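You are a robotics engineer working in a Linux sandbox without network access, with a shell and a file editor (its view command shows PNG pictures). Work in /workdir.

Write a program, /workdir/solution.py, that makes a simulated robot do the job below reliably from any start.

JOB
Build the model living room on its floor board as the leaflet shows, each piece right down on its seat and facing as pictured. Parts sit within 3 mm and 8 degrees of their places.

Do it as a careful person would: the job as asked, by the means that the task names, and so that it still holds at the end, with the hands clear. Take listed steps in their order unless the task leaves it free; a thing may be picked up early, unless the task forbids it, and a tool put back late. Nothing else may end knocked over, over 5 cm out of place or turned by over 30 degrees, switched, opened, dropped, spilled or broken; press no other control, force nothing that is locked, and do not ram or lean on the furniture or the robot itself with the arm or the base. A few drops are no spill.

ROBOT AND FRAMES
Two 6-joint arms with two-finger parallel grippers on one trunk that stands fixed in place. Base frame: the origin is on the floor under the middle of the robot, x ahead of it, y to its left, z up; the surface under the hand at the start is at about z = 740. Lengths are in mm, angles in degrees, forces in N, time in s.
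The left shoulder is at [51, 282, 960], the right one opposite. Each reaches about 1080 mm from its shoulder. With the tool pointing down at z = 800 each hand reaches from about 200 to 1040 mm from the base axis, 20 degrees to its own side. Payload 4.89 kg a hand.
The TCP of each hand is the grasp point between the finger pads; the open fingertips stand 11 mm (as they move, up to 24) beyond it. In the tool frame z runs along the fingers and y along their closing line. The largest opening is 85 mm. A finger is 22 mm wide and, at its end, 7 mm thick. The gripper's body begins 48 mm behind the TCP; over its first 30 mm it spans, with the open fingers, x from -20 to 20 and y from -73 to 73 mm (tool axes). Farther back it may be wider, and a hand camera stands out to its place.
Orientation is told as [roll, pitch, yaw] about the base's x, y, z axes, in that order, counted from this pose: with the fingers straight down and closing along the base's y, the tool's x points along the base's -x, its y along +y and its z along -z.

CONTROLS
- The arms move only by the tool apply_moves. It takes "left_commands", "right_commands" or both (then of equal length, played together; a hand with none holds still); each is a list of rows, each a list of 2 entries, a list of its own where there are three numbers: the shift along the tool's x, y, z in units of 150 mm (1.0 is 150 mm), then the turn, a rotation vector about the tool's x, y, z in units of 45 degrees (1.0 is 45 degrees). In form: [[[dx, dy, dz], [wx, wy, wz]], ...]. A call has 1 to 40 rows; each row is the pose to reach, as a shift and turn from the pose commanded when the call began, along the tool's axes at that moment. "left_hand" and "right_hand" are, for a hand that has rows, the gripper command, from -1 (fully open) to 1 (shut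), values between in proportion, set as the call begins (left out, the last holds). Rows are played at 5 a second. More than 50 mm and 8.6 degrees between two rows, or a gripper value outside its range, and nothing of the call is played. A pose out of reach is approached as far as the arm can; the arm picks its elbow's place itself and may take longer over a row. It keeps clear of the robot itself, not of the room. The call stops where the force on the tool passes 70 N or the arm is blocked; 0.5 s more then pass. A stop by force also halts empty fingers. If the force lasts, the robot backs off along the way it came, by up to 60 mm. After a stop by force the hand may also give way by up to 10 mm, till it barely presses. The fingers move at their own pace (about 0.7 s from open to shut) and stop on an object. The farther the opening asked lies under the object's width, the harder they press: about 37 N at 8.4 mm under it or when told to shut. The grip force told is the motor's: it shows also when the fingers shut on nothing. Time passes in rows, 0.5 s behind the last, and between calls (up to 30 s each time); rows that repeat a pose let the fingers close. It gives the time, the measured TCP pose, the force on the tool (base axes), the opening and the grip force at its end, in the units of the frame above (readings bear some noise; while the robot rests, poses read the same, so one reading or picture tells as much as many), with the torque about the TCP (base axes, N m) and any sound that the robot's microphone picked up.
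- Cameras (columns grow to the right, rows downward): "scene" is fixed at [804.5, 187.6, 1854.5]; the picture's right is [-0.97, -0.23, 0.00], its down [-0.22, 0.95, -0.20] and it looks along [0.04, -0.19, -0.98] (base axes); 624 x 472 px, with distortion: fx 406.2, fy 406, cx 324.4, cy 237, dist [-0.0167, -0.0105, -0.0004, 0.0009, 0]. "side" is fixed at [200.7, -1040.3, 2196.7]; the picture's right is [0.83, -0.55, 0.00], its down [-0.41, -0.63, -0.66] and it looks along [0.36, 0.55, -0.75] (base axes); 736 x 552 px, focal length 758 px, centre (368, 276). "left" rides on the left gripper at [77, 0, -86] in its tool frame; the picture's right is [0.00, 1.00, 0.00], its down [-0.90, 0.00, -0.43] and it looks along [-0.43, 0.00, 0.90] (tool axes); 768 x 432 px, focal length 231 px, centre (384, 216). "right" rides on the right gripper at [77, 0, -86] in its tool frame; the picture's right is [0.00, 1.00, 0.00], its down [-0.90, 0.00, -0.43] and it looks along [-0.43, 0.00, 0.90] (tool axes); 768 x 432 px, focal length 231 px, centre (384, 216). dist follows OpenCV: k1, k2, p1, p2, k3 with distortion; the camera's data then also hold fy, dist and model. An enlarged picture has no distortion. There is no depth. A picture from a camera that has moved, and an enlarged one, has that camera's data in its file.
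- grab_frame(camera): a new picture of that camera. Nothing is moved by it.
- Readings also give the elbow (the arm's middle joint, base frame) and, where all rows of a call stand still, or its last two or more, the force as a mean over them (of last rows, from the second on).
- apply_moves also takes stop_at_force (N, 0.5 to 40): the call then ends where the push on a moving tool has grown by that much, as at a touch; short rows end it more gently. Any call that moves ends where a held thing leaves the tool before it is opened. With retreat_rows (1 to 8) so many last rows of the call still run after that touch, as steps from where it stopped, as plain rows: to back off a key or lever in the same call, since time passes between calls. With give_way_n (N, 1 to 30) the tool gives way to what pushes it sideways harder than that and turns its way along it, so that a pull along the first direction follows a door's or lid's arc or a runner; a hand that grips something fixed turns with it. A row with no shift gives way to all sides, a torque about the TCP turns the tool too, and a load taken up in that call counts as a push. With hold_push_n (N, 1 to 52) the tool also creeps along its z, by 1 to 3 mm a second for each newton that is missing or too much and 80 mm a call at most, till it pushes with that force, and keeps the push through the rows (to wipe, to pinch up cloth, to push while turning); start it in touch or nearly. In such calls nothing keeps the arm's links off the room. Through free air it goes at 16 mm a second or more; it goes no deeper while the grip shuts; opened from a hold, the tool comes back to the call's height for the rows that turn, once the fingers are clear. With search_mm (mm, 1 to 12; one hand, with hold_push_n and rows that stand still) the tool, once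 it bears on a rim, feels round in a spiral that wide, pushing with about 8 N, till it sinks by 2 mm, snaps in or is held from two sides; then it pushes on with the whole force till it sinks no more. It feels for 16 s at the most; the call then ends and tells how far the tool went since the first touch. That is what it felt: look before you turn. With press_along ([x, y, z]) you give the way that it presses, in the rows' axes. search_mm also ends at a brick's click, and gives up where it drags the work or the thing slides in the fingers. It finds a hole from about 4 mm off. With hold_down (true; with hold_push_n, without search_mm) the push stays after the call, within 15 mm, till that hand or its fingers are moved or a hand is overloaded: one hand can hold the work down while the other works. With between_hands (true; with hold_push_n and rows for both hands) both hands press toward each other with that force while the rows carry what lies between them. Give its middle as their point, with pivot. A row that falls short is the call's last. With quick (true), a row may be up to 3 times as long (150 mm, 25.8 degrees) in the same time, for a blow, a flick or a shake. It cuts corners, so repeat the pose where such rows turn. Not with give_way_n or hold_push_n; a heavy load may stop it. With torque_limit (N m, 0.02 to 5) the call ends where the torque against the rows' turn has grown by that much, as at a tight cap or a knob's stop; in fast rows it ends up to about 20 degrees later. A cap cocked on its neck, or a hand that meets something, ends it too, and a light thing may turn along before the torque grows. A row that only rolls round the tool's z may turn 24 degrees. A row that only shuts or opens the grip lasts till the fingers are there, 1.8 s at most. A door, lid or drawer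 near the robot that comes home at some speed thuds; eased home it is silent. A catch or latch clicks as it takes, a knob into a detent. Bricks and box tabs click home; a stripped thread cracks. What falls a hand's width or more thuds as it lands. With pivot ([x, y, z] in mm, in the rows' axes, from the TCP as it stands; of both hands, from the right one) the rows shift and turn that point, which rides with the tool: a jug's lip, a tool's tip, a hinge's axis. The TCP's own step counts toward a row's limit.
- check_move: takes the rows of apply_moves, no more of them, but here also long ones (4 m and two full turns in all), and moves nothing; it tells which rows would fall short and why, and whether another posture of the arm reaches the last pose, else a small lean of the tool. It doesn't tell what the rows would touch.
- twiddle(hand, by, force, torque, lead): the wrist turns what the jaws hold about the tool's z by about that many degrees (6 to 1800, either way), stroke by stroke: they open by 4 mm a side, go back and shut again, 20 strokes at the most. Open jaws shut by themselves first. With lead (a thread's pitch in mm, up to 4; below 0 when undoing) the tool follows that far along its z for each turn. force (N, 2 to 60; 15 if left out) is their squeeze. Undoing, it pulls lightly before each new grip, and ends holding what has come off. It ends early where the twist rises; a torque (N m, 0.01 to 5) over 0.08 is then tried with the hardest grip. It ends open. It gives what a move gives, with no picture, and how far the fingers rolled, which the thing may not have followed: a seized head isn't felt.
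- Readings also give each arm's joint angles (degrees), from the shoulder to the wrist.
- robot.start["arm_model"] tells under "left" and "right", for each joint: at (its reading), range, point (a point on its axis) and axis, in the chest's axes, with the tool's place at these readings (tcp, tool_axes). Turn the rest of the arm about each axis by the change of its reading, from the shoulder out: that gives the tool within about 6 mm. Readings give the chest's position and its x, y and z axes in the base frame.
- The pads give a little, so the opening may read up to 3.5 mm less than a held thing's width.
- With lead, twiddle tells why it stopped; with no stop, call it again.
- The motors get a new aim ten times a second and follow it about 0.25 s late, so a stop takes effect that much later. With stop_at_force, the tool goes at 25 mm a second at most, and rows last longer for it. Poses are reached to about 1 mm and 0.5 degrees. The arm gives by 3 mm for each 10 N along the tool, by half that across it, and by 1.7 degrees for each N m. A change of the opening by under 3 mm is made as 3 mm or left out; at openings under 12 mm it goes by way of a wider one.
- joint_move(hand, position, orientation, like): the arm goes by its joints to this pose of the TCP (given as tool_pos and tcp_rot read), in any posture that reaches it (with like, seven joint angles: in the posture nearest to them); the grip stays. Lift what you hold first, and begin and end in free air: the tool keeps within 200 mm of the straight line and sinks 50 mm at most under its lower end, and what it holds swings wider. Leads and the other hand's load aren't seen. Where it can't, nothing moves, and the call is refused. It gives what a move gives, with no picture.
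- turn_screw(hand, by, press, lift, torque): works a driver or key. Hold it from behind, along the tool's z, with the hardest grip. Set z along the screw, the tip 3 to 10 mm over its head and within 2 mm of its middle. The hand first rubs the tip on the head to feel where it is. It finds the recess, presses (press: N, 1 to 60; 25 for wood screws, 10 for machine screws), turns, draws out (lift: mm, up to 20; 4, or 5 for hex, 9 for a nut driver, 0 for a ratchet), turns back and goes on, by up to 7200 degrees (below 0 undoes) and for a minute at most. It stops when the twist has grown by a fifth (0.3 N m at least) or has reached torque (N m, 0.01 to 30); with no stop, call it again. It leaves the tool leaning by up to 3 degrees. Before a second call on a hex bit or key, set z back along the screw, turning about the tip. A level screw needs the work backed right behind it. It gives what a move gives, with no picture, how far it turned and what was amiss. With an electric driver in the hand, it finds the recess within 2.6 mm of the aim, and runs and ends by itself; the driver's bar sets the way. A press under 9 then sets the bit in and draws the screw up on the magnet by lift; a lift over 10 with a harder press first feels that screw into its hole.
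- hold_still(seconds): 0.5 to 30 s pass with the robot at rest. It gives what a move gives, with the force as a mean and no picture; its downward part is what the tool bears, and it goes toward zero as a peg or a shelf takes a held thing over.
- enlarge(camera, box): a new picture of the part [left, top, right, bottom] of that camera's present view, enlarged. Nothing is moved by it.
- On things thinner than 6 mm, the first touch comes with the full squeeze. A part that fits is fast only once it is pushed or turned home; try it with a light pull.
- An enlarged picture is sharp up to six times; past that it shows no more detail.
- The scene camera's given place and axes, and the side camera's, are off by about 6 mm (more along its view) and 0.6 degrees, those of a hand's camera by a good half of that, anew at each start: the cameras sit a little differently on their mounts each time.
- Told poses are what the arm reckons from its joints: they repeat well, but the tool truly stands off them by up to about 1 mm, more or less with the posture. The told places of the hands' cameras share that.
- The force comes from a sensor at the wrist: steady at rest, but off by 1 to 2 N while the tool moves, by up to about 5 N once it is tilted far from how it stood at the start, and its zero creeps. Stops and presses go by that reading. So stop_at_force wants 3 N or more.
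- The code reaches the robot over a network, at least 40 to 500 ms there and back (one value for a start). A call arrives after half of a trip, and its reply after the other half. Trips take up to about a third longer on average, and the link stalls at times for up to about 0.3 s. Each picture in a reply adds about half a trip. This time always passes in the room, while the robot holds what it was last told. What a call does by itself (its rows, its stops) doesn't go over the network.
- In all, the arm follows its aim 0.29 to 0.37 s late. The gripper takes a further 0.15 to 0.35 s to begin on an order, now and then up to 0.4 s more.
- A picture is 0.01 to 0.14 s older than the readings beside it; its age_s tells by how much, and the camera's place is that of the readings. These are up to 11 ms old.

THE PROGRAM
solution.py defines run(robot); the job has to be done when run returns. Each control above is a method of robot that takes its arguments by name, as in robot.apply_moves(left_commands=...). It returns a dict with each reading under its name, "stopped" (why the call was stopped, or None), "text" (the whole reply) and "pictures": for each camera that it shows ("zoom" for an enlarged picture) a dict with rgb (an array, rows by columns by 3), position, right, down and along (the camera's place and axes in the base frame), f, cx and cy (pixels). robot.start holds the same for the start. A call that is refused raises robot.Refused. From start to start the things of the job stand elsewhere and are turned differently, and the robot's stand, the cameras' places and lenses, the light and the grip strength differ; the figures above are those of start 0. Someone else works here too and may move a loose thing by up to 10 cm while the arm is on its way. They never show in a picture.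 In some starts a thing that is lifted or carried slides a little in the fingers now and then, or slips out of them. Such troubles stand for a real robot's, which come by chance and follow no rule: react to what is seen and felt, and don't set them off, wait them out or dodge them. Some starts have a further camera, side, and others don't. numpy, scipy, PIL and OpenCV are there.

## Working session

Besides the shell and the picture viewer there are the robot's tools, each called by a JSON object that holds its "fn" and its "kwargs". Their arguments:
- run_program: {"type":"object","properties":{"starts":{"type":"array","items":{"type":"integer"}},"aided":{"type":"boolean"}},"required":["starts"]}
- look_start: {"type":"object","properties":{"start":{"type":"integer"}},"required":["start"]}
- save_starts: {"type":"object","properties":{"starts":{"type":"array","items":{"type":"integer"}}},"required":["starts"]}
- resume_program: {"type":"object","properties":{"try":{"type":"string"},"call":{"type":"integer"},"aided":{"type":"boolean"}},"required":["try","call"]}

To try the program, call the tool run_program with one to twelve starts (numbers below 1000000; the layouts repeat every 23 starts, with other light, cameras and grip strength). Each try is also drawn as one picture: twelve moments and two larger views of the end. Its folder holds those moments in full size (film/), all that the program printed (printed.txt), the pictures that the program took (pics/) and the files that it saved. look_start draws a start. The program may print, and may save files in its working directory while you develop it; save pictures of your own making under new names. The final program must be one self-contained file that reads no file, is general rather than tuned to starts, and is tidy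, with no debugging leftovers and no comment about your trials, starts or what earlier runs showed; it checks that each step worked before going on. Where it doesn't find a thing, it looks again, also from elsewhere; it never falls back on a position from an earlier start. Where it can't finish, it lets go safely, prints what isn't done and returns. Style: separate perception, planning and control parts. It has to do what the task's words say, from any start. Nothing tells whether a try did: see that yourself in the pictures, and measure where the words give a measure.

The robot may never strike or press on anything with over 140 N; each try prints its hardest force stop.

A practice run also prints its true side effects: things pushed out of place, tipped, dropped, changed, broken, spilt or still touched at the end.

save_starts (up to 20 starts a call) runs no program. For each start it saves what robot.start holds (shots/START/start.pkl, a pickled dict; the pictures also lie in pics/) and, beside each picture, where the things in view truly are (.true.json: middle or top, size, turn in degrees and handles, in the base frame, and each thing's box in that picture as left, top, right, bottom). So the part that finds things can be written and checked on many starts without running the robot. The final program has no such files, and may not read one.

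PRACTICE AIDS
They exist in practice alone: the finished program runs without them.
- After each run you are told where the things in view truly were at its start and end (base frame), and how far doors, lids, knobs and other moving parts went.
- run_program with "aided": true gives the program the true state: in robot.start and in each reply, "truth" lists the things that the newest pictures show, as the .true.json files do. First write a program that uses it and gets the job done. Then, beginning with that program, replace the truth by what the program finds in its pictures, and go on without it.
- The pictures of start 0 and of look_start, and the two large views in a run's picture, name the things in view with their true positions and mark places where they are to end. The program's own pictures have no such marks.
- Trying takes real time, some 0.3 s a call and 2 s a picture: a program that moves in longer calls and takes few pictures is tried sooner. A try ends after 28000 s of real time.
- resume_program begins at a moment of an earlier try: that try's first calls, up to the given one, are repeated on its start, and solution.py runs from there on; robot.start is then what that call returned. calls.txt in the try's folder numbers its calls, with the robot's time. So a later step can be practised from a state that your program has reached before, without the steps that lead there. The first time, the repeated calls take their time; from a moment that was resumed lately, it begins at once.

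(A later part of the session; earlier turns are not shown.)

```bash
cd /workdir && cat src/p2_kit.py | sed -n 1,271p
```

```text
# ======================================================================================
# The kit and its leaflet
# ======================================================================================

class Paint(namedtuple("Paint", "hue hue_play strength brightness")):
    """A colour as ranges of hue, strength and brightness, all taken against the table's grey."""

    def likeness(self, bright, red, yellow):
        cos, sin = float(np.cos(np.radians(self.hue))), float(np.sin(np.radians(self.hue)))
        along, aside = red * cos + yellow * sin, np.abs(yellow * cos - red * sin)
        aside = np.maximum(aside - np.abs(along) * float(np.radians(self.hue_play)) - 0.02, 0)
        tint = aside ** 2 + (along - np.clip(along, *self.strength)) ** 2
        light = np.log(bright / np.clip(bright, *self.brightness))
        return 1 / (1 + tint / 0.04 ** 2 + (light / 0.12) ** 2)


PAINTS = {
    "yellow": Paint(76, 4, (0.55, 1.1), (60, 230)),
    "button": Paint(75, 4, (0.55, 1.1), (30, 200)),
    "brass": Paint(63, 4, (0.5, 1.1), (45, 210)),
    "beech": Paint(61, 7, (0.3, 0.62), (50, 260)),
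    "oak": Paint(48, 5, (0.18, 0.34), (100, 230)),
    "rug": Paint(52, 10, (0.06, 0.15), (125, 280)),
    "cream": Paint(65, 6, (0.13, 0.26), (95, 300)),
    "walnut": Paint(45, 3, (0.33, 0.62), (40, 125)),
    "leather": Paint(42, 3, (0.5, 1.0), (35, 130)),
    "clay": Paint(39, 3, (0.5, 0.95), (55, 165)),
    "leaf": Paint(148, 7, (0.28, 0.65), (45, 140)),
    "dark green": Paint(181, 10, (0.12, 0.34), (35, 100)),
    "mint": Paint(188, 14, (0.07, 0.15), (115, 280)),
    "teal": Paint(214, 5, (0.38, 0.8), (50, 160)),
    "glass": Paint(251, 12, (0.03, 0.25), (90, 300)),
    "charcoal": Paint(-22, 22, (0.055, 0.13), (35, 85)),
    "soot": Paint(0, 50, (0.0, 0.15), (10, 55)),
    "grey": Paint(-40, 35, (0.01, 0.07), (118, 215)),
    "white": Paint(50, 25, (0.01, 0.11), (135, 400)),
}


class Mark(Solid):
    """A patch on a part that is darker or lighter than the rest, and the way that it faces."""

    def __init__(self, solid, normal):
        super().__init__(solid.corners, solid.paint)
        self.normal, self.contrast = normal, 1 if solid.paint in ("white", "brass") else -1
        self.border = self.edges[(self.edge_sides @ normal > 0.99).any(axis=1)]

    def faces(self, eye):
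        return unit(eye - self.middle) @ self.normal > 0.25


class Part:
    """A rigid thing. Its origin is the middle of its underside and its front is toward -y.

    It is gripped at its clamp (else its first solid), across one of the axes ("o": any level
    one); once it has fallen over, also at the (solid, axes) of its spare clamps. marks tell its
    front and underside; turns is how many ways round it looks the same (0: it is round); twins
    are the turns after which its outline, at least, is much the same.
    """

    def __init__(self, name, solids, axes="", marks=(), turns=1, shapeless=(), clamp=None,
                 spare_clamps=()):
        self.name, self.turns, self.marks = name, turns, list(marks)
        self.solids = [*solids, *shapeless]
        self.clamps = [(clamp or solids[0], axes), *spare_clamps]
        self.front = [mark for mark in marks if mark.normal @ Y < 0]
        self.socket = next((mark for mark in marks if mark.normal @ Z < 0), None)
        self.edges = np.vstack([solid.edges for solid in solids])
        self.edge_sides = np.vstack([solid.edge_sides for solid in solids])
        self.sharp = np.vecdot(self.edge_sides[:, 0], self.edge_sides[:, 1]) < 0.5
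        self.hull = Solid(np.vstack([solid.corners for solid in self.solids]))
        self.middle, self.radius = self.hull.middle, self.hull.radius
        self.size = np.ptp(self.hull.corners, axis=0)
        if turns == 1:
            self.twins = box_symmetries(solids[0] if marks else self.hull)
        else:
            self.twins = [np.eye(4), turn(X, 180, self.middle)][:2 if marks else 1]
        self.core = max(self.solids, key=lambda solid: solid.volume).middle
        self.volume = sum(solid.volume for solid in self.solids)
        self.balance = sum(solid.volume * solid.middle for solid in self.solids) / self.volume
        spacing = np.clip(self.radius / 20, 4, 12)
        self.cloud = np.vstack([solid.cloud(min(spacing, solid.radius / 4))
                                for solid in self.solids])
        skins = [(*solid.surface(self.radius / 14), solid.paint) for solid in self.solids + self.marks]
        self.skin, self.skin_normals = (np.vstack([skin[k] for skin in skins]) for k in (0, 1))
        self.skin_paints = np.concatenate([[skin[2]] * len(skin[0]) for skin in skins])
        self.paints = [paint for paint in PAINTS if np.mean(self.skin_paints == paint) > 0.1]

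    def shows(self, eye, points):
        """Which of its own points the part neither hides nor has in a joint."""
        hidden, touching = np.zeros(len(points), bool), 0
        for solid in self.solids + self.marks:
            if solid.radius > 5:
                hidden |= solid.hides(eye, points)
            if solid.volume > 1500:
                touching = touching + (solid.distance(points) < 0.12)
        return ~hidden & (touching < 2)

    def outline(self, eye, spacing):
        """Points on the contours and creases that show from the eye, and their directions."""
        facing = np.einsum("esk,ek->es", self.edge_sides, eye - self.edges[:, 0]) > 0
        drawn = (facing[:, 0] != facing[:, 1]) | (facing[:, 0] & self.sharp)
        borders = [mark.border for mark in self.marks if mark.faces(eye)]
        points, directions = along_edges(np.vstack([self.edges[drawn], *borders]), spacing)
        shown = self.shows(eye, points)
        return points[shown], directions[shown]

    def spins(self, frame):
        """Whether, in this pose, a turn about the vertical makes no difference."""
        return self.turns == 0 and abs(frame[2, 2]) > 0.9

    def rests(self):
        """The poses in which it can lie on the plane z = 0, the upright one first."""
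        found = {}
        for *normal, offset in sorted(map(tuple, self.hull.planes), key=lambda plane: plane[2]):
            rest = shift(z=-offset) @ swing(normal, -Z)
            balance = apply(rest, self.balance)
            around = balance * [1, 1, 0] + 0.06 * balance[2] * np.array([X, -X, Y, -Y])
            if self.hull.distance(apply(inverse(rest), around)).max() < 0.02:
                side = {1: normal[:2], 2: np.abs(normal[:2])}.get(self.turns, ())
                centred = pose(apply(rest, self.middle) * [-1, -1, 0]) @ rest
                found.setdefault(tuple(np.round(4 * np.r_[side, normal[2]])), centred)
        return list(found.values())

    def lies_level(self, frame):
        """Whether, in this pose, one of its sides is flat on something level."""
        return (self.hull.planes[:, :3] @ frame[2, :3]).min() < -0.99998

    def likes(self, frame, step=30):
        """The poses in which it looks as it does in this one."""
        count = self.turns or 360 // step
        return [frame @ turn(Z, 360 * k / count) for k in range(count)]


def tenon(x, y, width, depth, height, foot=0.0):
    shaft = block(width, depth, (0, 0.6 * height)).corners
    top = block(width - 2.8, depth - 2.8, (0, height)).corners
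    return Solid(np.vstack([shaft, top]) + (x, y, foot), "beech")


def peg(x, y):
    return lathe([(3.8, 0), (3.8, 2.9), (2.4, 6)], "beech", shift(x, y), 16)


def legs(x, y, radius, height, paint):
    return [lathe([(1.5, 0), (radius, 4), (radius, height)], paint, shift(a, b), 12)
            for a in (-x, x) for b in (-y, y)]


def patch(xs, y, zs, paint):
    return Mark(block(xs, (y - 0.2, y), zs, paint), -Y)


def dot(centre, normal, radius, paint):
    return Mark(rod(centre, centre + 0.15 * normal, radius, paint), normal)


def socket(width, depth, paint):
    return Mark(block(width, depth, (-0.15, 0), paint), -Z)


def bolster(start, end):
    length = np.linalg.norm(np.subtract(end, start))
    profile = [(5.1, 0), (6.86, 1.8), (6.86, length - 1.8), (5.1, length)]
    return lathe(profile, "leather", pose(start) @ swing(Z, np.subtract(end, start)), 24)


SOFA_DECK = 32.0
SOFA_BASE = Part("sofa base", [
    block(154, 58, (21.2, SOFA_DECK), "yellow", 2.5), *legs(60, 18, 2.9, 22, "beech"),
    *(tenon(x, -7.5, 24, 16, 6.3, SOFA_DECK) for x in (-30.3, 30.3)),
    *(tenon(x, 0, 6, 24, 6.3, SOFA_DECK) for x in (-69.2, 69.2)),
    tenon(0, 21.9, 50, 6, 6.3, SOFA_DECK)], "yz")
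CUSHION = Part("seat cushion", [block(59, 42, (0, 12.9), "yellow", 3.3)], "xyz",
               [socket(24.6, 16.6, "button")], turns=2)
SOFA_ARM = Part("sofa arm", [block(15, 58, (0, 25.8), "yellow", 3.7)], "xyz",
                [socket(6.6, 24.6, "button")], turns=2)
SOFA_BACK = Part("sofa back", [block(120.2, 14, (0, 41.7), "yellow", 3.2)], "yz", [
    *(dot((x, -7, z), -Y, 1.5, "button") for x in range(-48, 49, 12) for z in (21, 31)),
    socket(50.6, 6.6, "button")])
COFFEE_TABLE = Part("coffee table", [
    block(100, 52, (34, 40), "mint", 1.0), *legs(40, 18, 2.6, 35, "grey"),
    *(rod((-40, y, 32), (40, y, 32), 2, "grey") for y in (-18, 18))], "yz", turns=2,
    spare_clamps=[(block((x - 1, x + 1), 41.2, (4, 34)), "y") for x in (-40, 40)])
POUFFE = Part("pouffe", [lathe([(18.4, 0), (20, 1.5), (20, 25.6), (15.9, 30.7)], "teal")], "o",
              [dot(0 * Z, -Z, 4.1, "teal")], turns=0)
SIDE_TABLE = Part("side table", [
    lathe([(20, 37.8), (20, 44.9)], "walnut"), lathe([(4.65, 8.9), (4.65, 37.8)], "walnut"),
    lathe([(14, 0), (14, 8.9)], "walnut")], "o", turns=0,
    spare_clamps=[(lathe([(14, 0), (14, 8.9)]), "o")])
TRUNK = Part("trunk", [block(49.7, 29.7, (0, 30.3), "dark green")], "xyz",
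             [patch(5.7, -14.85, (12.5, 23.3), "brass"), socket(20.4, 10.4, "dark green")])
SIDEBOARD = Part("sideboard", [block(107.8, 31.8, (0, 69.6), "charcoal")], "yz", [
    *(patch((-49.9, 0.1), -16.2, (z - 1.2, z + 1.2), "white") for z in (19.4, 34.8, 50.2)),
    *(patch((x - 1, x + 1), -16.2, (37.3, 53.5), "white") for x in (23.3, 31.1)),
    socket(36, 12, "charcoal")])
ARMCHAIR = Part("armchair", [
    *(bolster((x, -26.25, 45.75), (x, 25.4, 45.75)) for x in (-21.15, 21.15)),
    bolster((-25.9, 20.85, 45.75), (25.9, 20.85, 45.75)),
    *(block((16 * side, 25.9 * side), (-25.1, 27.2), (18, 45.75), "leather") for side in (-1, 1)),
    block(51.8, (17.4, 27.2), (18, 45.75), "leather"),
    block(31, (-24.5, 20), (17, 31), "leather", 3.0),
    block(51.8, (-26.25, 27.3), (0, 20.8), "leather", 2.5)], "x",
    clamp=block(56, 48, (42.7, 48.7)),
    spare_clamps=[(block(51.8, (-26.25, 27.3), (2, 19)), "xy"),
                  *((block((x - 3, x + 3), 48, (0, 52.6)), "z") for x in (-21.15, 21.15))])
TREE = Part("tree", [
    lathe([(11, 0), (14, 25.9)], "clay"), rod((0, 0, 25.9), (0, 0, 36), 2, "walnut")], "o",
    turns=0, clamp=lathe([(14, 21), (14, 27)]),
    shapeless=[lathe([(6, 38), (11, 44), (11, 57), (5, 63.5)], "leaf", sides=12)])
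LAMP_STAND = Part("lamp stand", [
    lathe([(6.5, 71.9), (6.5, 88)], "brass"), lathe([(17, 0), (17, 9.1)], "brass"),
    lathe([(3.45, 88), (3.45, 94), (2, 97)], "brass", sides=16),
    *(rod(apply(turn(Z, a), (0, 13.2, 8.1)), apply(turn(Z, a), (0, 3.2, 72.9)), 1.5, "brass")
      for a in (0, 120, 240))], "o", turns=3, spare_clamps=[(lathe([(17, 0), (17, 9.1)]), "o")])
LAMP_SHADE = Part("lamp shade", [lathe([(18, 0), (16, 24)], "cream")], "o",
                  [dot(0 * Z, -Z, 3.8, "cream")], turns=0, clamp=lathe([(17.4, 5), (17.4, 24)]))
WINDOW_WALL = Part("window wall", [block(212, 20, (0, 114.6), "white")], "y", [
    *(patch((x - 19, x + 19), -10, zs, "glass")
      for x in (-63.9, -21.3, 21.3, 63.9) for zs in ((12.3, 36.4), (39.3, 103.5))),
    socket(60, 8, "white")])
FIREPLACE_WALL = Part("fireplace wall", [
    block(131.8, 19.7, (0, 114.6), "grey"), block(93.9, (-16.6, -9.85), (83.8, 88.6), "white")],
    "y", [patch(87.5, -9.85, (0, 83.8), "white"), patch(59, -9.95, (0, 66.9), "soot"),
          socket(40, 8, "grey")])

WALLS = (WINDOW_WALL, FIREPLACE_WALL)
FRAIL = (LAMP_SHADE,)

BOARD_HEIGHT = 19.6
HOLES = np.array([(x, y, BOARD_HEIGHT) for xs, ys in (((-86, -50), (5, 85)), ((12, 48), (-15, 105)))
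                  for x in xs for y in ys])
BOARD_STUDS = [peg(-70, 145), peg(55, 153), peg(45, -72), peg(55, -150),
               tenon(-35, -75, 17.2, 17.2, 7.2), tenon(-108, -65, 9.8, 19.8, 6.1),
               tenon(-60, -157, 35.4, 11.4, 7.6), tenon(115, 69, 7.3, 59.3, 10),
               tenon(115, -108, 7.3, 39.2, 10)]
BOARD = Part("floor board", [
    block(260.2, 360.3, (0, BOARD_HEIGHT), "oak"),
    *(Solid(stud.corners + BOARD_HEIGHT * Z, "beech") for stud in BOARD_STUDS)], marks=[
    Mark(block((-126.2, 26.2), (-111.9, 167.8), (BOARD_HEIGHT, BOARD_HEIGHT + 0.12), "rug"), Z),
    *(dot(hole, Z, 3.1, "soot") for hole in HOLES)])
LEAFLET_PLANE = turn(X, -30)
LEAFLET = Part("leaflet", [
    Solid(apply(LEAFLET_PLANE, block(424, (0, 3), (z, z + 38)).corners), "white")
    for z in range(3, 300, 38)])

Seat = namedtuple("Seat", "part on pose")


def on_board(part, x, y, facing=-90, sunk=0.0):
    return Seat(part, BOARD, shift(x, y, BOARD_HEIGHT - sunk) @ turn(Z, facing))


def on_sofa(part, x, y):
    return Seat(part, SOFA_BASE, shift(x, y, SOFA_DECK))


# The leaflet's steps after the first, which is the board itself.
STEPS = [
    [on_board(POUFFE, -70, 145), on_board(COFFEE_TABLE, -68, 45, sunk=4.7),
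     on_board(SOFA_BASE, 30, 45, sunk=4.7)],
    [on_sofa(CUSHION, 30.3, -7.5), on_sofa(CUSHION, -30.3, -7.5),
     on_sofa(SOFA_ARM, 69.2, 0), on_sofa(SOFA_ARM, -69.2, 0)],
    [on_board(TRUNK, -108, -65), on_board(SIDE_TABLE, 45, -72), on_sofa(SOFA_BACK, 0, 21.9)],
    [on_board(LAMP_STAND, 55, 153), on_board(SIDEBOARD, -60, -157, 180),
     on_board(TREE, 55, -150), on_board(ARMCHAIR, -35, -75, 180)],
    [on_board(FIREPLACE_WALL, 115, -108), on_board(WINDOW_WALL, 115, 69),
     Seat(LAMP_SHADE, LAMP_STAND, shift(z=88))],
]
```

```bash
cd /workdir && sed -n 440,520p runs/019_start55/trace.txt | cut -c1-170 | grep -v '~~~'
```

```text
   board s0.98 len732 [ 0.1 -0.8  0.3]
   lower 0.7 off [ 0.5 -0.3  0.7  0.1 -0.1 -0.0] F [-0.1  0.5  0.9]
   board s0.86 len1400 [ 0.3 -0.6  0.2]
   SEATED True p441 s0.95 len134 [ 0.3 -0.2  0.5 -0.0  0.1  0.0]
== fireplace wall #0 call 829 t 1467 real 2124
   near p443 fireplace wall q0.95 sh1.00 [-0.3 -0.1 -0.3]
   plan [ 803.6 -377.1]  r w20 o38/31 tilt40 tip[52.0  0.0 15.3] skew0 lean3 sl149/8 c5.6
   near p445 fireplace wall q0.78 sh0.80 [-0.0  0.6  0.3]
   held p446 s0.99 len338 [ 1.7  0.1  1.4 -0.3  2.0 -0.1] gap [(20.0, 42)]
   held p447 s0.93 len342 [-0.0  0.1 -0.1  0.2 -0.0 -0.3] gap [(20.0, 42)]
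   held p448 s0.99 len342 [-0.2  0.0 -0.1 -0.3 -0.0  0.2] gap [(20.0, 42)]
   board s0.98 len515 [-0.1 -0.3 -0.6]
   lower 1.4 off [ 0.9 -0.8  1.4  1.1 -0.0 -0.1] F [ 0.8  3.8 -0.2]
   board s0.96 len772 [ 0.1 -0.4 -0.2]
   SEATED True p450 s0.63 len530 [-0.3  0.4  2.1  0.2  0.2 -0.1]
== window wall #0 call 847 t 1495 real 2169
   near p452 window wall q0.73 sh1.00 [-0.4 -0.2 -0.1]
   no plan [1088.4  293.8  740.1] [0.0 0.0 1.0]
   haul [1088.4  293.8  797.4] -121.0 None
   near p454 fireplace wall q0.47 sh1.00 [ 3.6 -6.5 -3.2]
window wall: it isn't where it was
Traceback (most recent call last):
  File "solution.py", line 2625, in build
    attempt(worker, seats[k][1], wary=not troublesome)
  File "solution.py", line 2751, in attempt
    return _att(w,seat,wary)
  File "solution.py", line 2678, in g
    r=f(*a,**k)
  File "solution.py", line 2586, in attempt
    clear_away(worker, in_the_way(piece, place, room), neighbours=2)
  File "solution.py", line 2547, in clear_away
    worker.inspect(piece, piece.pose, *worker.look_at(piece, piece.pose))
  File "solution.py", line 2325, in inspect
    raise Unseen("it isn't where it was")
<run_path>.Unseen: it isn't where it was

During handling of the above exception, another exception occurred:

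Traceback (most recent call last):
  File "solution.py", line 2725, in run
    try: _run(_Robot(robot))
  File "solution.py", line 2636, in run
    build(worker, setbacks)
  File "solution.py", line 2628, in build
    regroup(worker, setbacks)
  File "solution.py", line 2605, in regroup
    return worker.survey()
  File "solution.py", line 2247, in survey
    follow_board(self.room, view, 120)
  File "solution.py", line 2678, in g
    r=f(*a,**k)
  File "solution.py", line 1300, in follow_board
    others = [(piece.part.solids, drift @ piece.pose) for piece in riders]
ValueError: matmul: Input operand 1 does not have enough dimensions (has 0, gufunc core with signature (n?,k),(k,m?)->(n?,m?) requires 1)

end calls 866 pics 464 t 1521.5 real 2213 cpu 406
```

```bash
cd /workdir && grep -n "^==" runs/019_start39/trace.txt | cut -c1-70 | tail -32; ls runs/019_start39 | head
```

```text
555:== window wall #0 call 1050 t 2076 real 2713
575:== lamp stand #1 call 1086 t 2115 real 2771
586:== lamp shade #0 call 1105 t 2153 real 2809
599:== window wall #1 call 1124 t 2188 real 2858
630:== lamp stand #1 call 1180 t 2268 real 2968
641:== lamp shade #0 call 1199 t 2303 real 3011
652:== window wall #1 call 1219 t 2341 real 3060
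683:== lamp stand #1 call 1274 t 2409 real 3158
694:== lamp shade #0 call 1293 t 2447 real 3195
705:== window wall #1 call 1313 t 2486 real 3241
738:== sofa base #0 call 1378 t 2556 real 3349
789:== sofa base #0 call 1467 t 2759 real 3546
840:== sofa base #0 call 1557 t 2947 real 3710
891:== sofa base #1 call 1647 t 3141 real 3882
942:== sofa base #1 call 1737 t 3332 real 4057
993:== sofa base #1 call 1827 t 3522 real 4228
1044:== lamp stand #0 call 1917 t 3715 real 4407
1057:== window wall #0 call 1936 t 3747 real 4439
1077:== lamp stand #0 call 1972 t 3787 real 4491
1088:== window wall #0 call 1991 t 3823 real 4523
1111:== lamp stand #0 call 2030 t 3866 real 4579
1122:== window wall #0 call 2049 t 3902 real 4611
1142:== lamp stand #1 call 2085 t 3942 real 4662
1153:== lamp shade #0 call 2104 t 3980 real 4695
1166:== window wall #1 call 2124 t 4019 real 4732
1189:== lamp shade #0 call 2181 t 4150 real 4867
1192:== window wall #1 call 2184 t 4152 real 4870
1223:== lamp stand #1 call 2239 t 4223 real 4956
1234:== lamp shade #0 call 2258 t 4259 real 4988
1247:== window wall #1 call 2278 t 4299 real 5027
1278:== lamp stand #1 call 2334 t 4369 real 5106
1289:== lamp shade #1 call 2353 t 4406 real 5139
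calls.txt
film
film.png
log.pkl
pics
printed.txt
solution.py
trace.txt
```

```bash
cd /workdir && sed -n '705,790p' runs/019_start39/trace.txt | grep -v "^   \(board\|held\)" | cut -c1-150 | head -60
```

```text
== window wall #1 call 1313 t 2486 real 3241
   near p644 window wall q0.75 sh1.00 [ 0.5 -1.1  0.0]
   no plan [1075.4  259.0  740.0] [0.0 0.0 1.0]
   haul [1075.4  259.0  797.3] -92.0 None
   near p646 window wall q0.58 sh1.00 [ 0.0 -0.1  0.0]
   no plan [1075.4  258.9  740.0] [0.0 0.0 1.0]
   near p648 lamp shade q0.97 sh1.00 [ 0.2 -0.3  0.0]
   plan [925.6  77.5] VIA [624.0 -15.1] l w35 o53/46 tilt10 tip[ 1.4 -0.5  7.0] skew0 lean0 sl27/257 c0.5
     from [0.0 0.0 1.0] to [0.0 0.0 1.0]
   near p650 lamp shade q0.96 sh1.00 [ 0.2 -0.0 -0.0]
   lower 0.1 off [ 0.6 -0.4  0.1 -0.2 -0.2 -0.0] F [-1.6 -0.5  1.6]
   near p655 window wall q0.77 sh1.00 [0.2 0.2 0.0]
   no plan [1075.6  259.2  740.0] [0.0 0.0 1.0]
   near p657 lamp stand q0.93 sh1.00 [ 0.3  0.1 -0.3]
   plan [925.7  77.9] VIA [ 624.0 -135.1] l w13 o31/24 tilt10 tip[-1.5  0.0 68.0] skew0 lean0 sl31/173 c0.1
     from [0.0 0.0 1.0] to [0.0 0.0 1.0]
   near p659 lamp stand q0.93 sh1.00 [-0.1 -0.0  0.0]
   lower -0.2 off [ 0.1 -0.6 -0.2 -0.3  0.1  0.1] F [-1.0  0.1  1.6]
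   near p664 window wall q0.77 sh1.00 [-0.0 -0.3  0.0]
   no plan [1075.6  258.9  740.0] [0.0 0.0 1.0]
window wall: there is no room to grip it
   near p674 floor board q0.73 sh0.69 [-0.0 -0.2 -0.0]
   near p674 floor board q0.72 sh0.68 [ 1.0 -0.2  1.0]
   near p684 floor board q0.72 sh0.69 [-0.0 -0.2 -0.0]
   near p684 floor board q0.72 sh0.68 [ 1.0 -0.2  1.0]
== sofa base #0 call 1378 t 2556 real 3349
   near p686 sofa base q0.85 sh1.00 [ 1.3  0.2 -0.0]
   way False [-0.0  0.0 -1.0] turned 0 
   plan [594.1 164.9] VIA [594.0 164.9] r w58 o76/69 tilt180 tip[ 0.0  0.0 32.6] skew0 lean180 sl135/135 c1.1
     from [-0.0  0.0 -1.0] to [-0.0  0.0 -1.0]
   near p688 sofa base q0.89 sh1.00 [-0.2 -0.6  0.1]
   lower -1.2 off [-0.1 -0.6 -1.2 -0.1  0.2  0.4] F [-0.1 -0.7  0.7]
   near p693 sofa base q0.85 sh1.00 [-0.1 -0.4  0.4]
   way False [-0.0  0.0 -1.0] turned 0 
   plan [593.9 164.6] VIA [594.0 164.9] r w58 o76/69 tilt180 tip[ 0.0  0.0 32.6] skew0 lean180 sl135/135 c1.1
     from [-0.0  0.0 -1.0] to [-0.0  0.0 -1.0]
   near p695 sofa base q0.91 sh1.00 [-0.0 -0.3  0.0]
   lower -1.3 off [ 0.5 -0.6 -1.3  0.1  0.3 -0.1] F [ 0.3 -0.2  1.2]
   near p700 sofa base q0.84 sh1.00 [ 0.5 -0.0 -0.1]
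   way False [-0.0  0.0 -1.0] turned 0 
   plan [594.5 164.9] VIA [594.0 164.9] r w58 o76/69 tilt180 tip[ 0.0  0.0 32.6] skew0 lean180 sl134/135 c1.1
     from [-0.0  0.0 -1.0] to [-0.0  0.0 -1.0]
   near p702 sofa base q0.89 sh1.00 [-0.1 -0.8  0.0]
   lower -0.8 off [-0.0  0.3 -0.8  0.1  0.0  0.4] F [ 0.3 -0.9  1.2]
   near p707 sofa base q0.85 sh1.00 [0.1 0.7 0.4]
   way False [-0.0  0.0 -1.0] turned 0 
   plan [594.2 165.6] VIA [594.0 164.9] r w58 o76/69 tilt180 tip[ 0.0  0.0 32.6] skew0 lean180 sl134/135 c1.1
     from [-0.0  0.0 -1.0] to [-0.0  0.0 -1.0]
   near p709 sofa base q0.91 sh1.00 [-0.2 -0.6  0.1]
   lower -0.9 off [-0.7  0.5 -0.9  0.0 -0.1 -0.0] F [ 0.9 -0.6  0.6]
   near p714 sofa base q0.85 sh1.00 [-0.3  0.5 -0.1]
   way False [-0.0  0.0 -1.0] turned 0 
   plan [593.7 165.4] VIA [594.0 164.9] r w58 o76/69 tilt180 tip[ 0.0  0.0 32.6] skew0 lean180 sl135/135 c1.1
     from [-0.0  0.0 -1.0] to [-0.0  0.0 -1.0]
   near p716 sofa base q0.89 sh1.00 [ 0.0 -0.2  0.1]
   lower -1.4 off [-0.2  0.4 -1.4  0.0  0.1 -0.0] F [ 0.4 -0.9  1.3]
== sofa base #0 call 1467 t 2759 real 3546
   near p721 sofa base q0.85 sh1.00 [-0.5  1.0 -0.0]
```

```bash
cd /workdir && cat src/p4a_view.py
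```

```text
# ======================================================================================
# Perception: pictures
# ======================================================================================

# Rows: brightness (played down, as it follows the shading), red-green and yellow-blue.
OPPONENT = np.array([[0.17, 0.17, 0.17], [1.0, -1.0, 0.0], [0.5, 0.5, -1.0]], np.float32)


def told_pose(picture):
    """The camera's pose as given with a picture."""
    axes = np.stack([picture["right"], picture["down"], picture["along"]], axis=1)
    left, _, right = np.linalg.svd(axes)
    return pose(picture["position"], left @ right)


def sample(image, pixels):
    """The image's values at pixel positions, interpolated."""
    count = pixels.size // 2
    at = np.zeros((count // 256 + 1, 256, 2), np.float32)
    at.reshape(-1, 2)[:count] = pixels.reshape(-1, 2) - 0.5
    values = cv2.remap(image, at, None, cv2.INTER_LINEAR, borderMode=cv2.BORDER_REPLICATE)
    return values.reshape(at.size // 2, -1)[:count].reshape(pixels.shape[:-1] + image.shape[2:])


def lens_matrix(picture):
    return np.array([[picture["f"], 0, picture["cx"] - 0.5],
                     [0, picture.get("fy", picture["f"]), picture["cy"] - 0.5], [0, 0, 1]])


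def mosaic(whole, tiles, scale):
    """One large picture without distortion from a whole view and enlarged parts of it."""
    out = {key: scale * whole[key] for key in ("f", "cx", "cy")}
    size = tuple(int(scale * n) for n in whole["rgb"].shape[1::-1])
    maps = cv2.initUndistortRectifyMap(lens_matrix(whole), np.array(whole.get("dist", [0.0] * 5)),
                                       None, lens_matrix(out), size, cv2.CV_32FC1)
    ground = cv2.remap(np.float32(whole["rgb"]), *maps, cv2.INTER_CUBIC).clip(0)
    total, weights = 1e-3 * ground, np.full(ground.shape[:2], 1e-3, np.float32)
    for tile in tiles:
        warp = (lens_matrix(out) @ np.linalg.inv(lens_matrix(tile)))[:2]
        fades = [np.clip(np.minimum(np.arange(n), np.arange(n)[::-1]) / 20, 0, 1)
                 for n in tile["rgb"].shape[:2]]
        weight = cv2.warpAffine(np.float32(np.outer(*fades)), warp, size)
        rgb = cv2.warpAffine(np.float32(tile["rgb"]), warp, size)
        gain = np.median((ground[weight > 0.9] + 1) / (rgb[weight > 0.9] + 1), axis=0)
        total += rgb * gain * weight[..., None]
        weights += weight
    return dict(out, rgb=total / weights[..., None])


def hidden_by(bodies, eye, points):
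    """Which points lie behind any of the (solids, pose) bodies."""
    hidden = np.zeros(len(points), bool)
    rays = unit(points - eye)
    for solids, frame in bodies:
        back = inverse(frame)
        middles = apply(frame, [solid.middle for solid in solids]) - eye
        nearest = np.sum(middles ** 2, axis=1) - (rays @ middles.T).max(axis=0, initial=0) ** 2
        for solid, miss in zip(solids, nearest):
            if miss < (solid.radius + 2) ** 2:
                hidden |= solid.hides(apply(back, eye), apply(back, points), grown=0.8)
    return hidden


class View:
    """A picture with its camera's pose and the parts of the robot that block the sight."""

    def __init__(self, picture, camera, screens=()):
        self.rgb = np.asarray(picture["rgb"], np.float32)
        self.focal, self.centre = picture["f"], np.array([picture["cx"], picture["cy"]])
        self.size = np.array(self.rgb.shape[1::-1])
        self.camera, self.screens = camera, list(screens)
        self._smooth, self._slopes, self._likeness = {}, {}, {}

    @property
    def eye(self):
        return self.camera[:3, 3]

    def moved_to(self, camera):
        """The same picture, as if taken from another pose and with nothing in the way."""
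        return View(dict(rgb=self.rgb, f=self.focal, cx=self.centre[0], cy=self.centre[1]), camera)

    def balance(self, table_points):
        """Scales the colours so that the table, seen at most of these points, is grey 100."""
        if len(table_points) < 60:
            return
        pixels = self.project(table_points)
        colours = np.log(sample(cv2.blur(self.rgb, (5, 5)), pixels) + 1)
        light = colours.mean(axis=1)
        tints = colours - light[:, None]
        plain = np.abs(tints).max(axis=1) <= max(0.13, np.percentile(np.abs(tints).max(axis=1), 30))
        cast = np.median(tints[plain], axis=0)
        bare = 1 / (1 + (np.linalg.norm(tints - cast, axis=1) / 0.03) ** 4)
        low, high = pixels.min(axis=0), pixels.max(axis=0) + 1

        def terms(at):
            u, v = np.moveaxis(np.clip(2 * (at - low) / (high - low) - 1, -1, 1), -1, 0)
            return np.stack([u ** 0, u, v, u * u, u * v, v * v], axis=-1)

        rows, level = terms(pixels), np.median(light[plain])
        shape = np.zeros(6)
        for scale in (0.4, 0.2, 0.1, 0.1):
            weighted = rows.T * bare / (1 + ((light - level - rows @ shape) / scale) ** 2) ** 2
            shape = np.linalg.solve(weighted @ rows + np.eye(6), weighted @ (light - level))
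        grid = np.dstack(np.meshgrid(*[(np.arange(32) + 0.5) * n / 32 for n in self.size]))
        gain = 100 * np.exp(-(level + np.clip(terms(grid) @ shape, -0.5, 0.4))[..., None] - cast)
        self.rgb = self.rgb * cv2.resize(gain.astype(np.float32), tuple(self.size))
        self._smooth, self._slopes, self._likeness = {}, {}, {}

    def project(self, points, offsets=None):
        """The points' pixels; with offsets, one row of them for each offset."""
        local = np.moveaxis((points - self.eye) @ self.camera[:3, :3], -1, 0)
        if offsets is not None:
            local = np.float32(local[:, None]) + np.float32(offsets @ self.camera[:3, :3]).T[..., None]
        scale = float(self.focal) / np.maximum(local[2], 1.0)
        return np.stack([local[k] * scale + float(self.centre[k]) for k in (0, 1)], axis=-1)

    def pixel_size(self, points):
        return np.maximum((points - self.eye) @ self.camera[:3, 2], 1.0) / self.focal

    def rays(self, pixels):
        """Directions in the camera's own axes, one unit long along its view."""
        return np.c_[(pixels - self.centre) / self.focal, np.ones(len(pixels))]

    def contains(self, points, border=3):
        pixels = self.project(points)
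        return ((pixels > border) & (pixels < self.size - border)).all(axis=-1)

    def sees(self, points, others=()):
        """Which points are in the picture and not behind the robot or the other bodies."""
        return self.contains(points) & ~hidden_by([*self.screens, *others], self.eye, points)

    def smooth(self, blur):
        if blur not in self._smooth:
            self._smooth[blur] = cv2.GaussianBlur(self.rgb @ OPPONENT.T, (0, 0), blur)
        return self._smooth[blur]

    def slopes(self, blur):
        """Edge directions as doubled angles, with a length near 1 at any distinct edge."""
        if blur not in self._slopes:
            uu = vv = uv = 0
            for mixture in OPPONENT:
                image = cv2.GaussianBlur(np.log(self.rgb + 25) @ mixture, (0, 0), blur)
                du, dv = (cv2.Sobel(image, cv2.CV_32F, *order, scale=blur / 8)
                          for order in ((1, 0), (0, 1)))
                uu, vv, uv = uu + du * du, vv + dv * dv, uv + du * dv
            width = 2 * int(np.ceil(2 * blur)) + 1
            peak = cv2.dilate(uu + vv, np.ones((width, width), np.uint8))
            scale = np.sqrt((uu + vv + 1e-4) * (peak + 1e-4))
            self._slopes[blur] = np.dstack([uu - vv, 2 * uv]) / scale[..., None]
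        return self._slopes[blur]

    def likeness(self, paint):
        """How much each pixel looks like a paint, from 0 to 1."""
        if paint not in self._likeness:
            bright, red, yellow = cv2.split(self.smooth(1.0))
            bright = bright / OPPONENT[0].sum() + 8
            self._likeness[paint] = PAINTS[paint].likeness(bright, red / bright, yellow / bright)
        return self._likeness[paint]


# ======================================================================================
# Perception: fitting a part's model to pictures
# ======================================================================================

Fit = namedtuple("Fit", "pose support seen")


def outline(part, frame, view, spacing, others=()):
    """Points on the part's visible contours and creases and their directions, in its frame."""
    points, directions = part.outline(apply(inverse(frame), view.eye), spacing)
    seen = view.sees(apply(frame, points), others)
    return points[seen], directions[seen]


def picture_normals(view, points, directions):
    pixels = view.project(points)
    run = unit(view.project(points + 0.5 * directions) - pixels)
    return pixels, np.stack([-run[..., 1], run[..., 0]], axis=-1)


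def nearest_edges(view, pixels, normals, reach, stretch):
    """How many pixels along each normal the likeliest edge lies, and how distinct it is.

    An edge has to run on evenly for a stretch to each side, which tells it from speckles.
    """
    stride = max(0.5, reach / 12)
    steps = np.arange(-np.ceil(reach / stride) - 2, np.ceil(reach / stride) + 3) * stride
    lines = pixels[:, None] + steps[:, None] * normals[:, None]
    sideways = (normals[:, ::-1] * [1, -1])[:, None]
    profiles = sample(view.smooth(0.8 if stride < 1 else 1.5),
                      lines + np.linspace(-stretch, stretch, 5)[:, None, None, None] * sideways)
    changes = (profiles[:, :, 2:] - profiles[:, :, :-2]) / (2 * stride)
    change = changes.mean(axis=0)
    slope = np.linalg.norm(change, axis=2)
    even = np.clip(3 * np.vecdot(changes, change).min(axis=0) / (slope ** 2 + 1e-6), 0.02, 1)[:, 1:-1]
    before, middle, after = slope[:, :-2], slope[:, 1:-1], slope[:, 2:]
    steps = steps[2:-2]
    peaks = middle * ((middle >= before) & (middle > after))
    best = (np.arange(len(pixels)), (peaks * even * np.exp(-1.5 * (steps / reach) ** 2)).argmax(1))
    bend = np.maximum(2 * middle[best] - before[best] - after[best], 1e-6)
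    offsets = steps[best[1]] + stride * np.clip((after[best] - before[best]) / (2 * bend), -1, 1)
    return offsets, even[best] * peaks[best] ** 2 / (peaks[best] ** 2 + 1.2 ** 2)


def edge_equations(view, points, directions, pivot, reach):
    """Per point: how a small motion about the pivot moves it across its edge, the way (mm) to
    the edge in the picture, that edge's distinctness, and the size of a pixel there."""
    pixels, normals = picture_normals(view, points, directions)
    size = view.pixel_size(points)
    offsets, distinct = nearest_edges(view, pixels, normals, max(2.5, reach / np.median(size)),
                                      np.clip(1.5 / np.median(size), 3, 6))
    depthwise = -np.vecdot(normals, view.rays(pixels)[:, :2])
    across = np.c_[normals, depthwise] @ view.camera[:3, :3].T
    rows = np.c_[across, np.radians(np.cross(points - pivot, across))]
    return rows, offsets * size, distinct, size


def fit_part(part, start, views, spread, axes=np.eye(3), reach=3.0, others=(), pivot=None):
    """Moves the model till its edges lie on the pictures' edges.

    spread tells how far the pose may be off along and about the given axes. In the result,
    support is the share of the outline that lies on edges and seen is the outline's length.
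    """
    basis = np.kron(np.eye(2), axes) * spread
    hinge = part.middle if pivot is None else apply(inverse(start), pivot)
    pivot, state, frame = apply(start, hinge), np.zeros(6), start
    spacing = np.clip(part.radius / 30, 0.8, 2.5)
    for stage in (reach, reach / 2, min(reach / 3, 0.8)):
        outlines = [(view, *outline(part, frame, view, spacing, others)) for view in views]
        outlines = [entry for entry in outlines if len(entry[1]) >= 10]
        if not outlines:
            return Fit(frame, 0.0, 0.0)
        for _ in range(3):
            equations = [edge_equations(view, apply(frame, points), directions @ frame[:3, :3].T,
                                        apply(frame, hinge), stage)
                         for view, points, directions in outlines]
            rows, offsets, distinct, size = (np.concatenate(e) for e in zip(*equations))
            rows, noise = rows @ basis, 0.1 + 0.4 * size
            step = np.zeros(6)
            for scale in (stage, stage / 2, stage / 4):
                misfit = (offsets - rows @ step) / np.maximum(noise, scale)
                weight = distinct / (1 + misfit ** 2) ** 2 * spacing / (12 * noise ** 2)
                step = np.linalg.solve((rows.T * weight) @ rows + np.eye(6),
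                                       (rows.T * weight) @ offsets - state)
            state += step
            frame = motion(basis @ state, pivot) @ start
    on_edge = (np.abs(offsets - rows @ step) < 0.3 + 0.7 * size) & (distinct > 0.25)
    return Fit(frame, on_edge.mean(), spacing * len(on_edge))


def refit(part, guess, view, spread, **options):
    """Fits a part that is expected at the guess: a fit farther off has to be clearly better."""
    near, far = (fit_part(part, guess, [view], spread, reach=reach, **options) for reach in (1.3, 3.5))
    return far if far.support > near.support + 0.08 else near



# ======================================================================================
# Perception: looking for a part
# ======================================================================================

Sighting = namedtuple("Sighting", "pose quality share")
POSSIBLE, LIKELY, SURE = 0.25, 0.55, 0.64


def thinned(count, *arrays):
    keep = np.linspace(0, len(arrays[0]) - 1, min(count, len(arrays[0]))).astype(int)
    return [array[keep] for array in arrays]


def facing_skin(part, eye):
    """Points on the part's surface that face the eye, and their paints."""
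    facing = np.vecdot(unit(eye - part.skin), part.skin_normals) > 0.2
    facing[facing] = part.shows(eye, part.skin[facing])
    return part.skin[facing], part.skin_paints[facing]


@functools.cache
def aspect(part, direction):
    """A few outline and surface points of the part as it shows from a rough direction."""
    eye = part.middle + 700 * unit(direction)
    return (*thinned(80, *part.outline(eye, part.radius / 16)), *thinned(36, *facing_skin(part, eye)))


def colour_match(view, pixels, paints):
    return sum(sample(view.likeness(paint), pixels[..., paints == paint, :]).sum(axis=-1)
               for paint in set(paints)) / max(len(paints), 1)


def resemblance(part, frame, offsets, view, play, screened=False):
    """For each offset of the pose, how well edges (within some play) and colours match."""
    eye = apply(inverse(frame), view.eye)
    points, directions, skin, paints = aspect(part, tuple(np.round(7 * unit(eye - part.middle))))
    points, skin = apply(frame, points), apply(frame, skin)
    u, v = picture_normals(view, points, directions @ frame[:3, :3].T)[1].T
    wanted = np.c_[u * u - v * v, 2 * u * v]
    if screened:
        wanted *= view.sees(points)[:, None]
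    blur = 2.0 ** np.clip(np.round(np.log2(play / view.pixel_size(frame[:3, 3]))), 0, 3)
    slopes = sample(view.slopes(blur), view.project(points, offsets))
    edges = np.einsum("npk,pk->np", slopes, np.float32(wanted)).clip(0).mean(axis=1)
    return edges * (0.15 + colour_match(view, view.project(skin, offsets), paints))


def lattice(radius, step, axes=(X, Y)):
    steps = np.arange(-(radius // step), radius // step + 1) * step
    return np.array(list(itertools.product(steps, repeat=len(axes)))) @ np.array(axes)


def best_nearby(part, frames, offsets, view, play, screened=False):
    """The best of the poses, each tried at all offsets, with its score."""
    scores = np.array([resemblance(part, frame, offsets, view, play, screened) for frame in frames])
    frame, offset = np.unravel_index(scores.argmax(), scores.shape)
    return pose(offsets[offset]) @ frames[frame], scores.max()


def judge(part, fit, view, others=(), lenience=0.0):
    """How well edges and colours bear a fit out, and how much of the part is in sight.

    lenience, from 0 to 1, is how far wrong colours are put down to shade or glare.
    """
    skin, paints = facing_skin(part, apply(inverse(fit.pose), view.eye))
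    skin = apply(fit.pose, skin)
    seen = view.sees(skin, others)
    colour = colour_match(view, view.project(skin[seen]), paints[seen])
    quality = fit.support * (lenience + (1 - lenience) * colour)
    return Sighting(fit.pose, quality, seen.sum() / max(len(seen), 1))


def settle(part, guess, view, others=(), reach=4.0, lenience=0.0):
    """Fits a part that is at rest; one that is thought to lie level stays so."""
    flat = part.lies_level(guess)
    height, lean = (0.3, 0.05) if flat else (1, 1.5)
    spread = (reach, reach, height, lean, lean, 0.05 if part.spins(guess) else 6)
    fit = fit_part(part, guess, [view], spread, reach=reach, others=others)
    sighting = judge(part, fit, view, others, lenience)
    return sighting._replace(pose=level(guess, fit.pose)) if flat else sighting


def rough_places(part, rest, view, ground, others):
    """The likeliest poses, best first, of a part that rests in one way on the ground points."""
    core = apply(rest, part.core)
    rest, cores = shift(*-core[:2]) @ rest, ground + core[2] * Z
    pixels = view.project(cores, np.array([0 * X, X, -X, Y, -Y]) * part.size.min() / 4)
    like = sample(np.max([view.likeness(paint) for paint in part.paints], axis=0), pixels)
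    like = np.mean(like > 0.6, axis=0) > 0.5
    like[like] = view.sees(cores[like], others)
    spots = ground[like]
    patches = np.floor(spots[:, :2] / 120) @ [1000, 1]
    sweep = 1 if part.spins(rest) else 360 / part.turns if upright(rest) else 360
    headings = np.arange(0, sweep, np.clip(330 / part.radius, 2, 12))
    turned, found = np.array([turn(Z, angle) @ rest for angle in headings]), []
    for patch_number in np.unique(patches):
        cells = spots[patches == patch_number]
        if len(cells) > part.radius / 12:
            centre, play = cells.mean(axis=0), max(2, part.radius / 40)
            found.append(best_nearby(part, pose(centre) @ turned, cells - centre, view, play))
    return sorted(found, key=lambda place: -place[1])


def inside_of(bodies, points, depth):
    """Which points lie deeper than that in any of the (solids, pose) bodies."""
    inside = np.zeros(len(points), bool)
    for solids, frame in bodies:
        local = apply(inverse(frame), points)
        for solid in solids:
            near = np.linalg.norm(local - solid.middle, axis=1) < solid.radius
            inside[near] |= solid.distance(local[near]) < -depth
    return inside


def clashes(part, frame, others):
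    """Whether the part, in this pose, would reach into another body."""
    return inside_of(others, apply(frame, part.skin - 1.5 * part.skin_normals), 1).mean() > 0.04


def search(part, rests, view, ground, others=()):
    """The sightings, best first, of a part that rests somewhere on the ground points."""
    places = [place for rest in rests for place in rough_places(part, rest, view, ground, others)]
    places.sort(key=lambda place: -place[1])
    sightings = []
    for frame, score in places[:4 + len(rests)]:
        if score > 0.6 * places[0][1]:
            middle, step = apply(frame, part.middle), np.clip(100 / part.radius, 1, 4)
            frames = [turn(Z, k * step, middle) @ frame for k in range(-3, 4)]
            frame = best_nearby(part, frames, lattice(6 + part.radius / 20, 1.5), view, 1.2)[0]
            sightings.append(settle(part, frame, view, others))
    return sorted((sighting for sighting in sightings if sighting.quality > POSSIBLE
                   and sighting.share > 0.4 and not clashes(part, sighting.pose, others)),
                  key=lambda sighting: -sighting.quality * sighting.share ** 0.3)


def front_match(part, frame, view, others=()):
    """How well the picture correlates with the marks on the front; None: they aren't in sight."""
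    if not (part.front and part.front[0].faces(apply(inverse(frame), view.eye))):
        return None
    body = part.solids[0]
    grid = body.middle + lattice(part.radius, part.radius / 70, (X, Z))
    grid = grid.reshape(round(len(grid) ** 0.5), -1, 3)
    pattern = np.zeros(grid.shape[:2], np.float32)
    for mark in part.front:
        points = grid + Y * (mark.middle - body.middle)
        pattern[mark.distance(points) < 0] = mark.contrast
    points, seen = apply(frame, points), body.distance(grid) < -4
    seen[seen] = view.sees(points[seen], others)
    if seen[pattern != 0].mean() < 0.4:
        return None

    def detail(image):
        fine, coarse = (cv2.GaussianBlur(image * seen, (0, 0), blur)[seen]
                        / cv2.GaussianBlur(np.float32(seen), (0, 0), blur)[seen]
                        for blur in (1.2, 9))
        return fine - coarse

    light = detail(np.log(sample(view.smooth(0.8)[..., 0], view.project(points)) + 8))
    pattern = detail(pattern)
    return np.mean(pattern * light) / np.sqrt(np.mean(pattern ** 2) * (np.mean(light ** 2) + 1e-4))


def socket_match(part, frame, view, others=()):
    """How much of the socket's rim, lengthwise and across, lies on edges; None: out of sight."""
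    if not (part.socket and part.socket.faces(apply(inverse(frame), view.eye))):
        return None
    points, directions = along_edges(part.socket.border, 0.6)
    points, lengthwise = apply(frame, points), np.abs(directions[:, 0]) > 0.7
    if view.sees(points, others).mean() < 0.8:
        return None
    _, offsets, distinct, _ = edge_equations(view, points, directions @ frame[:3, :3].T, 0, 1.6)
    on_edge = distinct * (np.abs(offsets) < 1.6)
    return min(on_edge[lengthwise].mean(), on_edge[~lengthwise].mean())


def right_way_round(part, frame, views, others=()):
    """Of a pose's twins, the one that the part's marks, or else its creases, bear out best, and
    whether that settles where its front is."""
    def by_marks(twin):
        matches = [(match(part, twin, view, others), plain)
                   for match, plain in ((front_match, 0.2), (socket_match, 0.3)) for view in views]
        return sum(m - plain for m, plain in matches if m is not None) + 0.22 * upright(twin)

    def by_creases(twin):
        fit = fit_part(part, twin, views, (2, 2, 1, 2, 2, 4), others=others)
        return 0.4 * np.log(max((fit.support - 0.45) * fit.seen, 1)) + 0.05 * (twin is twins[0])

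    twins = [frame] + [frame @ twin for twin in part.twins[1:]]
    if len(twins) == 1:
        return frame, True
    scores = [(by_marks if part.marks else by_creases)(twin) for twin in twins]
    return twins[np.argmax(scores)], np.diff(np.sort(scores))[-1] > 0.08 or part.turns != 1


def find_near(part, guess, view, others=(), radii=(9, 24), lenience=0.7):
    """The sighting of a resting part that is thought to be close to a pose."""
    middle, step = apply(guess, part.middle), np.clip(100 / part.radius, 1, 4)
    best = settle(part, guess, view, others, 2.5, lenience)
    for radius in radii:
        angles = np.arange(-(radius // 3), radius // 3 + 1) * step
        if part.turns > 2 and upright(guess):
            angles = np.arange(-180, 180, 15) / part.turns
        frames = [guess] if part.spins(guess) else [turn(Z, a, middle) @ guess for a in angles]
        nearby = best_nearby(part, frames, lattice(radius, 1.5), view, 1.2)[0]
        best = max(best, settle(part, nearby, view, others, 2.5, lenience),
                   key=lambda sighting: sighting.quality)
        if best.quality > 0.8:
            break
    return best


def coloured_places(part, points, views, others):
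    """Those of the points where, by its colours in all views, the part's core may be."""
    points = points[~inside_of(others, points, 0)]
    offsets = np.vstack([0 * X, np.eye(3), -np.eye(3)]) * part.size.min() / 4
    kindred = [(solids, frame) for solids, frame in others if solids[0].paint in part.paints]
    like, seen = 1, 0
    for view in views:
        paints = np.max([view.likeness(paint) for paint in part.paints], axis=0)
        paints = sample(paints, view.project(points, offsets)).mean(axis=0)
        paints[hidden_by(kindred, view.eye, 2 * points - view.eye)] *= 0.5
        shown = view.sees(points, others)
        like, seen = like * np.where(shown, paints, 0.5), seen + shown
    like *= seen > 1
    return points[np.argsort(-like)[:np.clip(np.sum(like > 0.4 * like.max()), 30, 400)]]


def find_tumbled(part, guess, points, views, others=()):
    """The sighting, in views from several sides, of a part that lies anyhow at one of the points."""
    def placed(frame, offsets, play):
        scores = np.prod([0.03 + resemblance(part, frame, offsets, view, play) for view in views], 0)
        return scores.max(), pose(offsets[scores.argmax()]) @ frame

    def improved(frame, step):
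        angle, middle = np.degrees(1.5 * step / part.radius), apply(frame, part.middle)
        return max((placed(motion(np.r_[0, 0, 0, angle * axis], middle) @ frame,
                           lattice(step, step, np.eye(3)), step)
                    for axis in (0 * X, X, Y, Z, -X, -Y, -Z)), key=lambda found: found[0])

    def best_of(found, count):
        return [frame for _, frame in sorted(found, key=lambda found: -found[0])[:count]]

    places = coloured_places(part, points, views, others)
    centre, step = places.mean(axis=0), max(part.radius / 14, 3)
    turns = [pose(axes=axes) for axes in Rotation.random(2400 // (part.turns or 8), 0).as_matrix()]
    turns += [turn(Z, angle) @ rest for rest in [guess, *part.rests()] for angle in range(0, 360, 8)]
    found = [placed(pose(centre, frame[:3, :3]) @ pose(-part.core), places - centre, step)
             for frame in turns]
    for count, share in ((60, 1), (50, 1), (40, 1), (24, 0.5), (16, 0.5), (12, 0.25)):
        found = [improved(frame, share * step) for frame in best_of(found, count)]
    sightings = []
    for frame in [guess, *best_of(found, 8)]:
        fit = fit_part(part, frame, views, (3, 3, 3, 5, 5, 5), others=others)
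        _, quality, share = zip(*(judge(part, fit, view, others, 0.5) for view in views))
        fair = max(share) > 0.4 and not clashes(part, fit.pose, others)
        sightings.append(Sighting(fit.pose, fair * np.mean(quality), np.mean(share)))
    best = max(sightings, key=lambda sighting: sighting.quality * sighting.share ** 0.3)
    return best._replace(pose=right_way_round(part, best.pose, views, others)[0])


def find_held(part, guess, pinch, view, others=()):
    """The fit of a part that is held at the pinch frame and may have slid between the pads."""
    def fit_from(start):
        return refit(part, start, view, (1.2, 0.5, 1.2, 1.2, 2, 1.5), axes=pinch[:3, :3],
                     others=others, pivot=pinch[:3, 3])

    fit = fit_from(guess)
    if fit.support < 0.8:
        step = np.clip(150 / part.radius, 1, 4)
        frames = [turn(pinch[:3, 1], k * step, pinch[:3, 3]) @ guess for k in range(-12, 13)]
        offsets = lattice(18, 2, (pinch[:3, 0], pinch[:3, 2]))
        slid = fit_from(best_nearby(part, frames, offsets, view, 1.5, screened=True)[0])
        fit = max(fit, fit_from(fit.pose), key=lambda other: other.support)
        qualities = [judge(part, other, view, others, 0.3).quality for other in (fit, slid)]
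        if (slid.support > fit.support + 0.08 and qualities[1] > qualities[0]
                and slid.seen > 0.5 * fit.seen):
            fit = slid
    return fit
```

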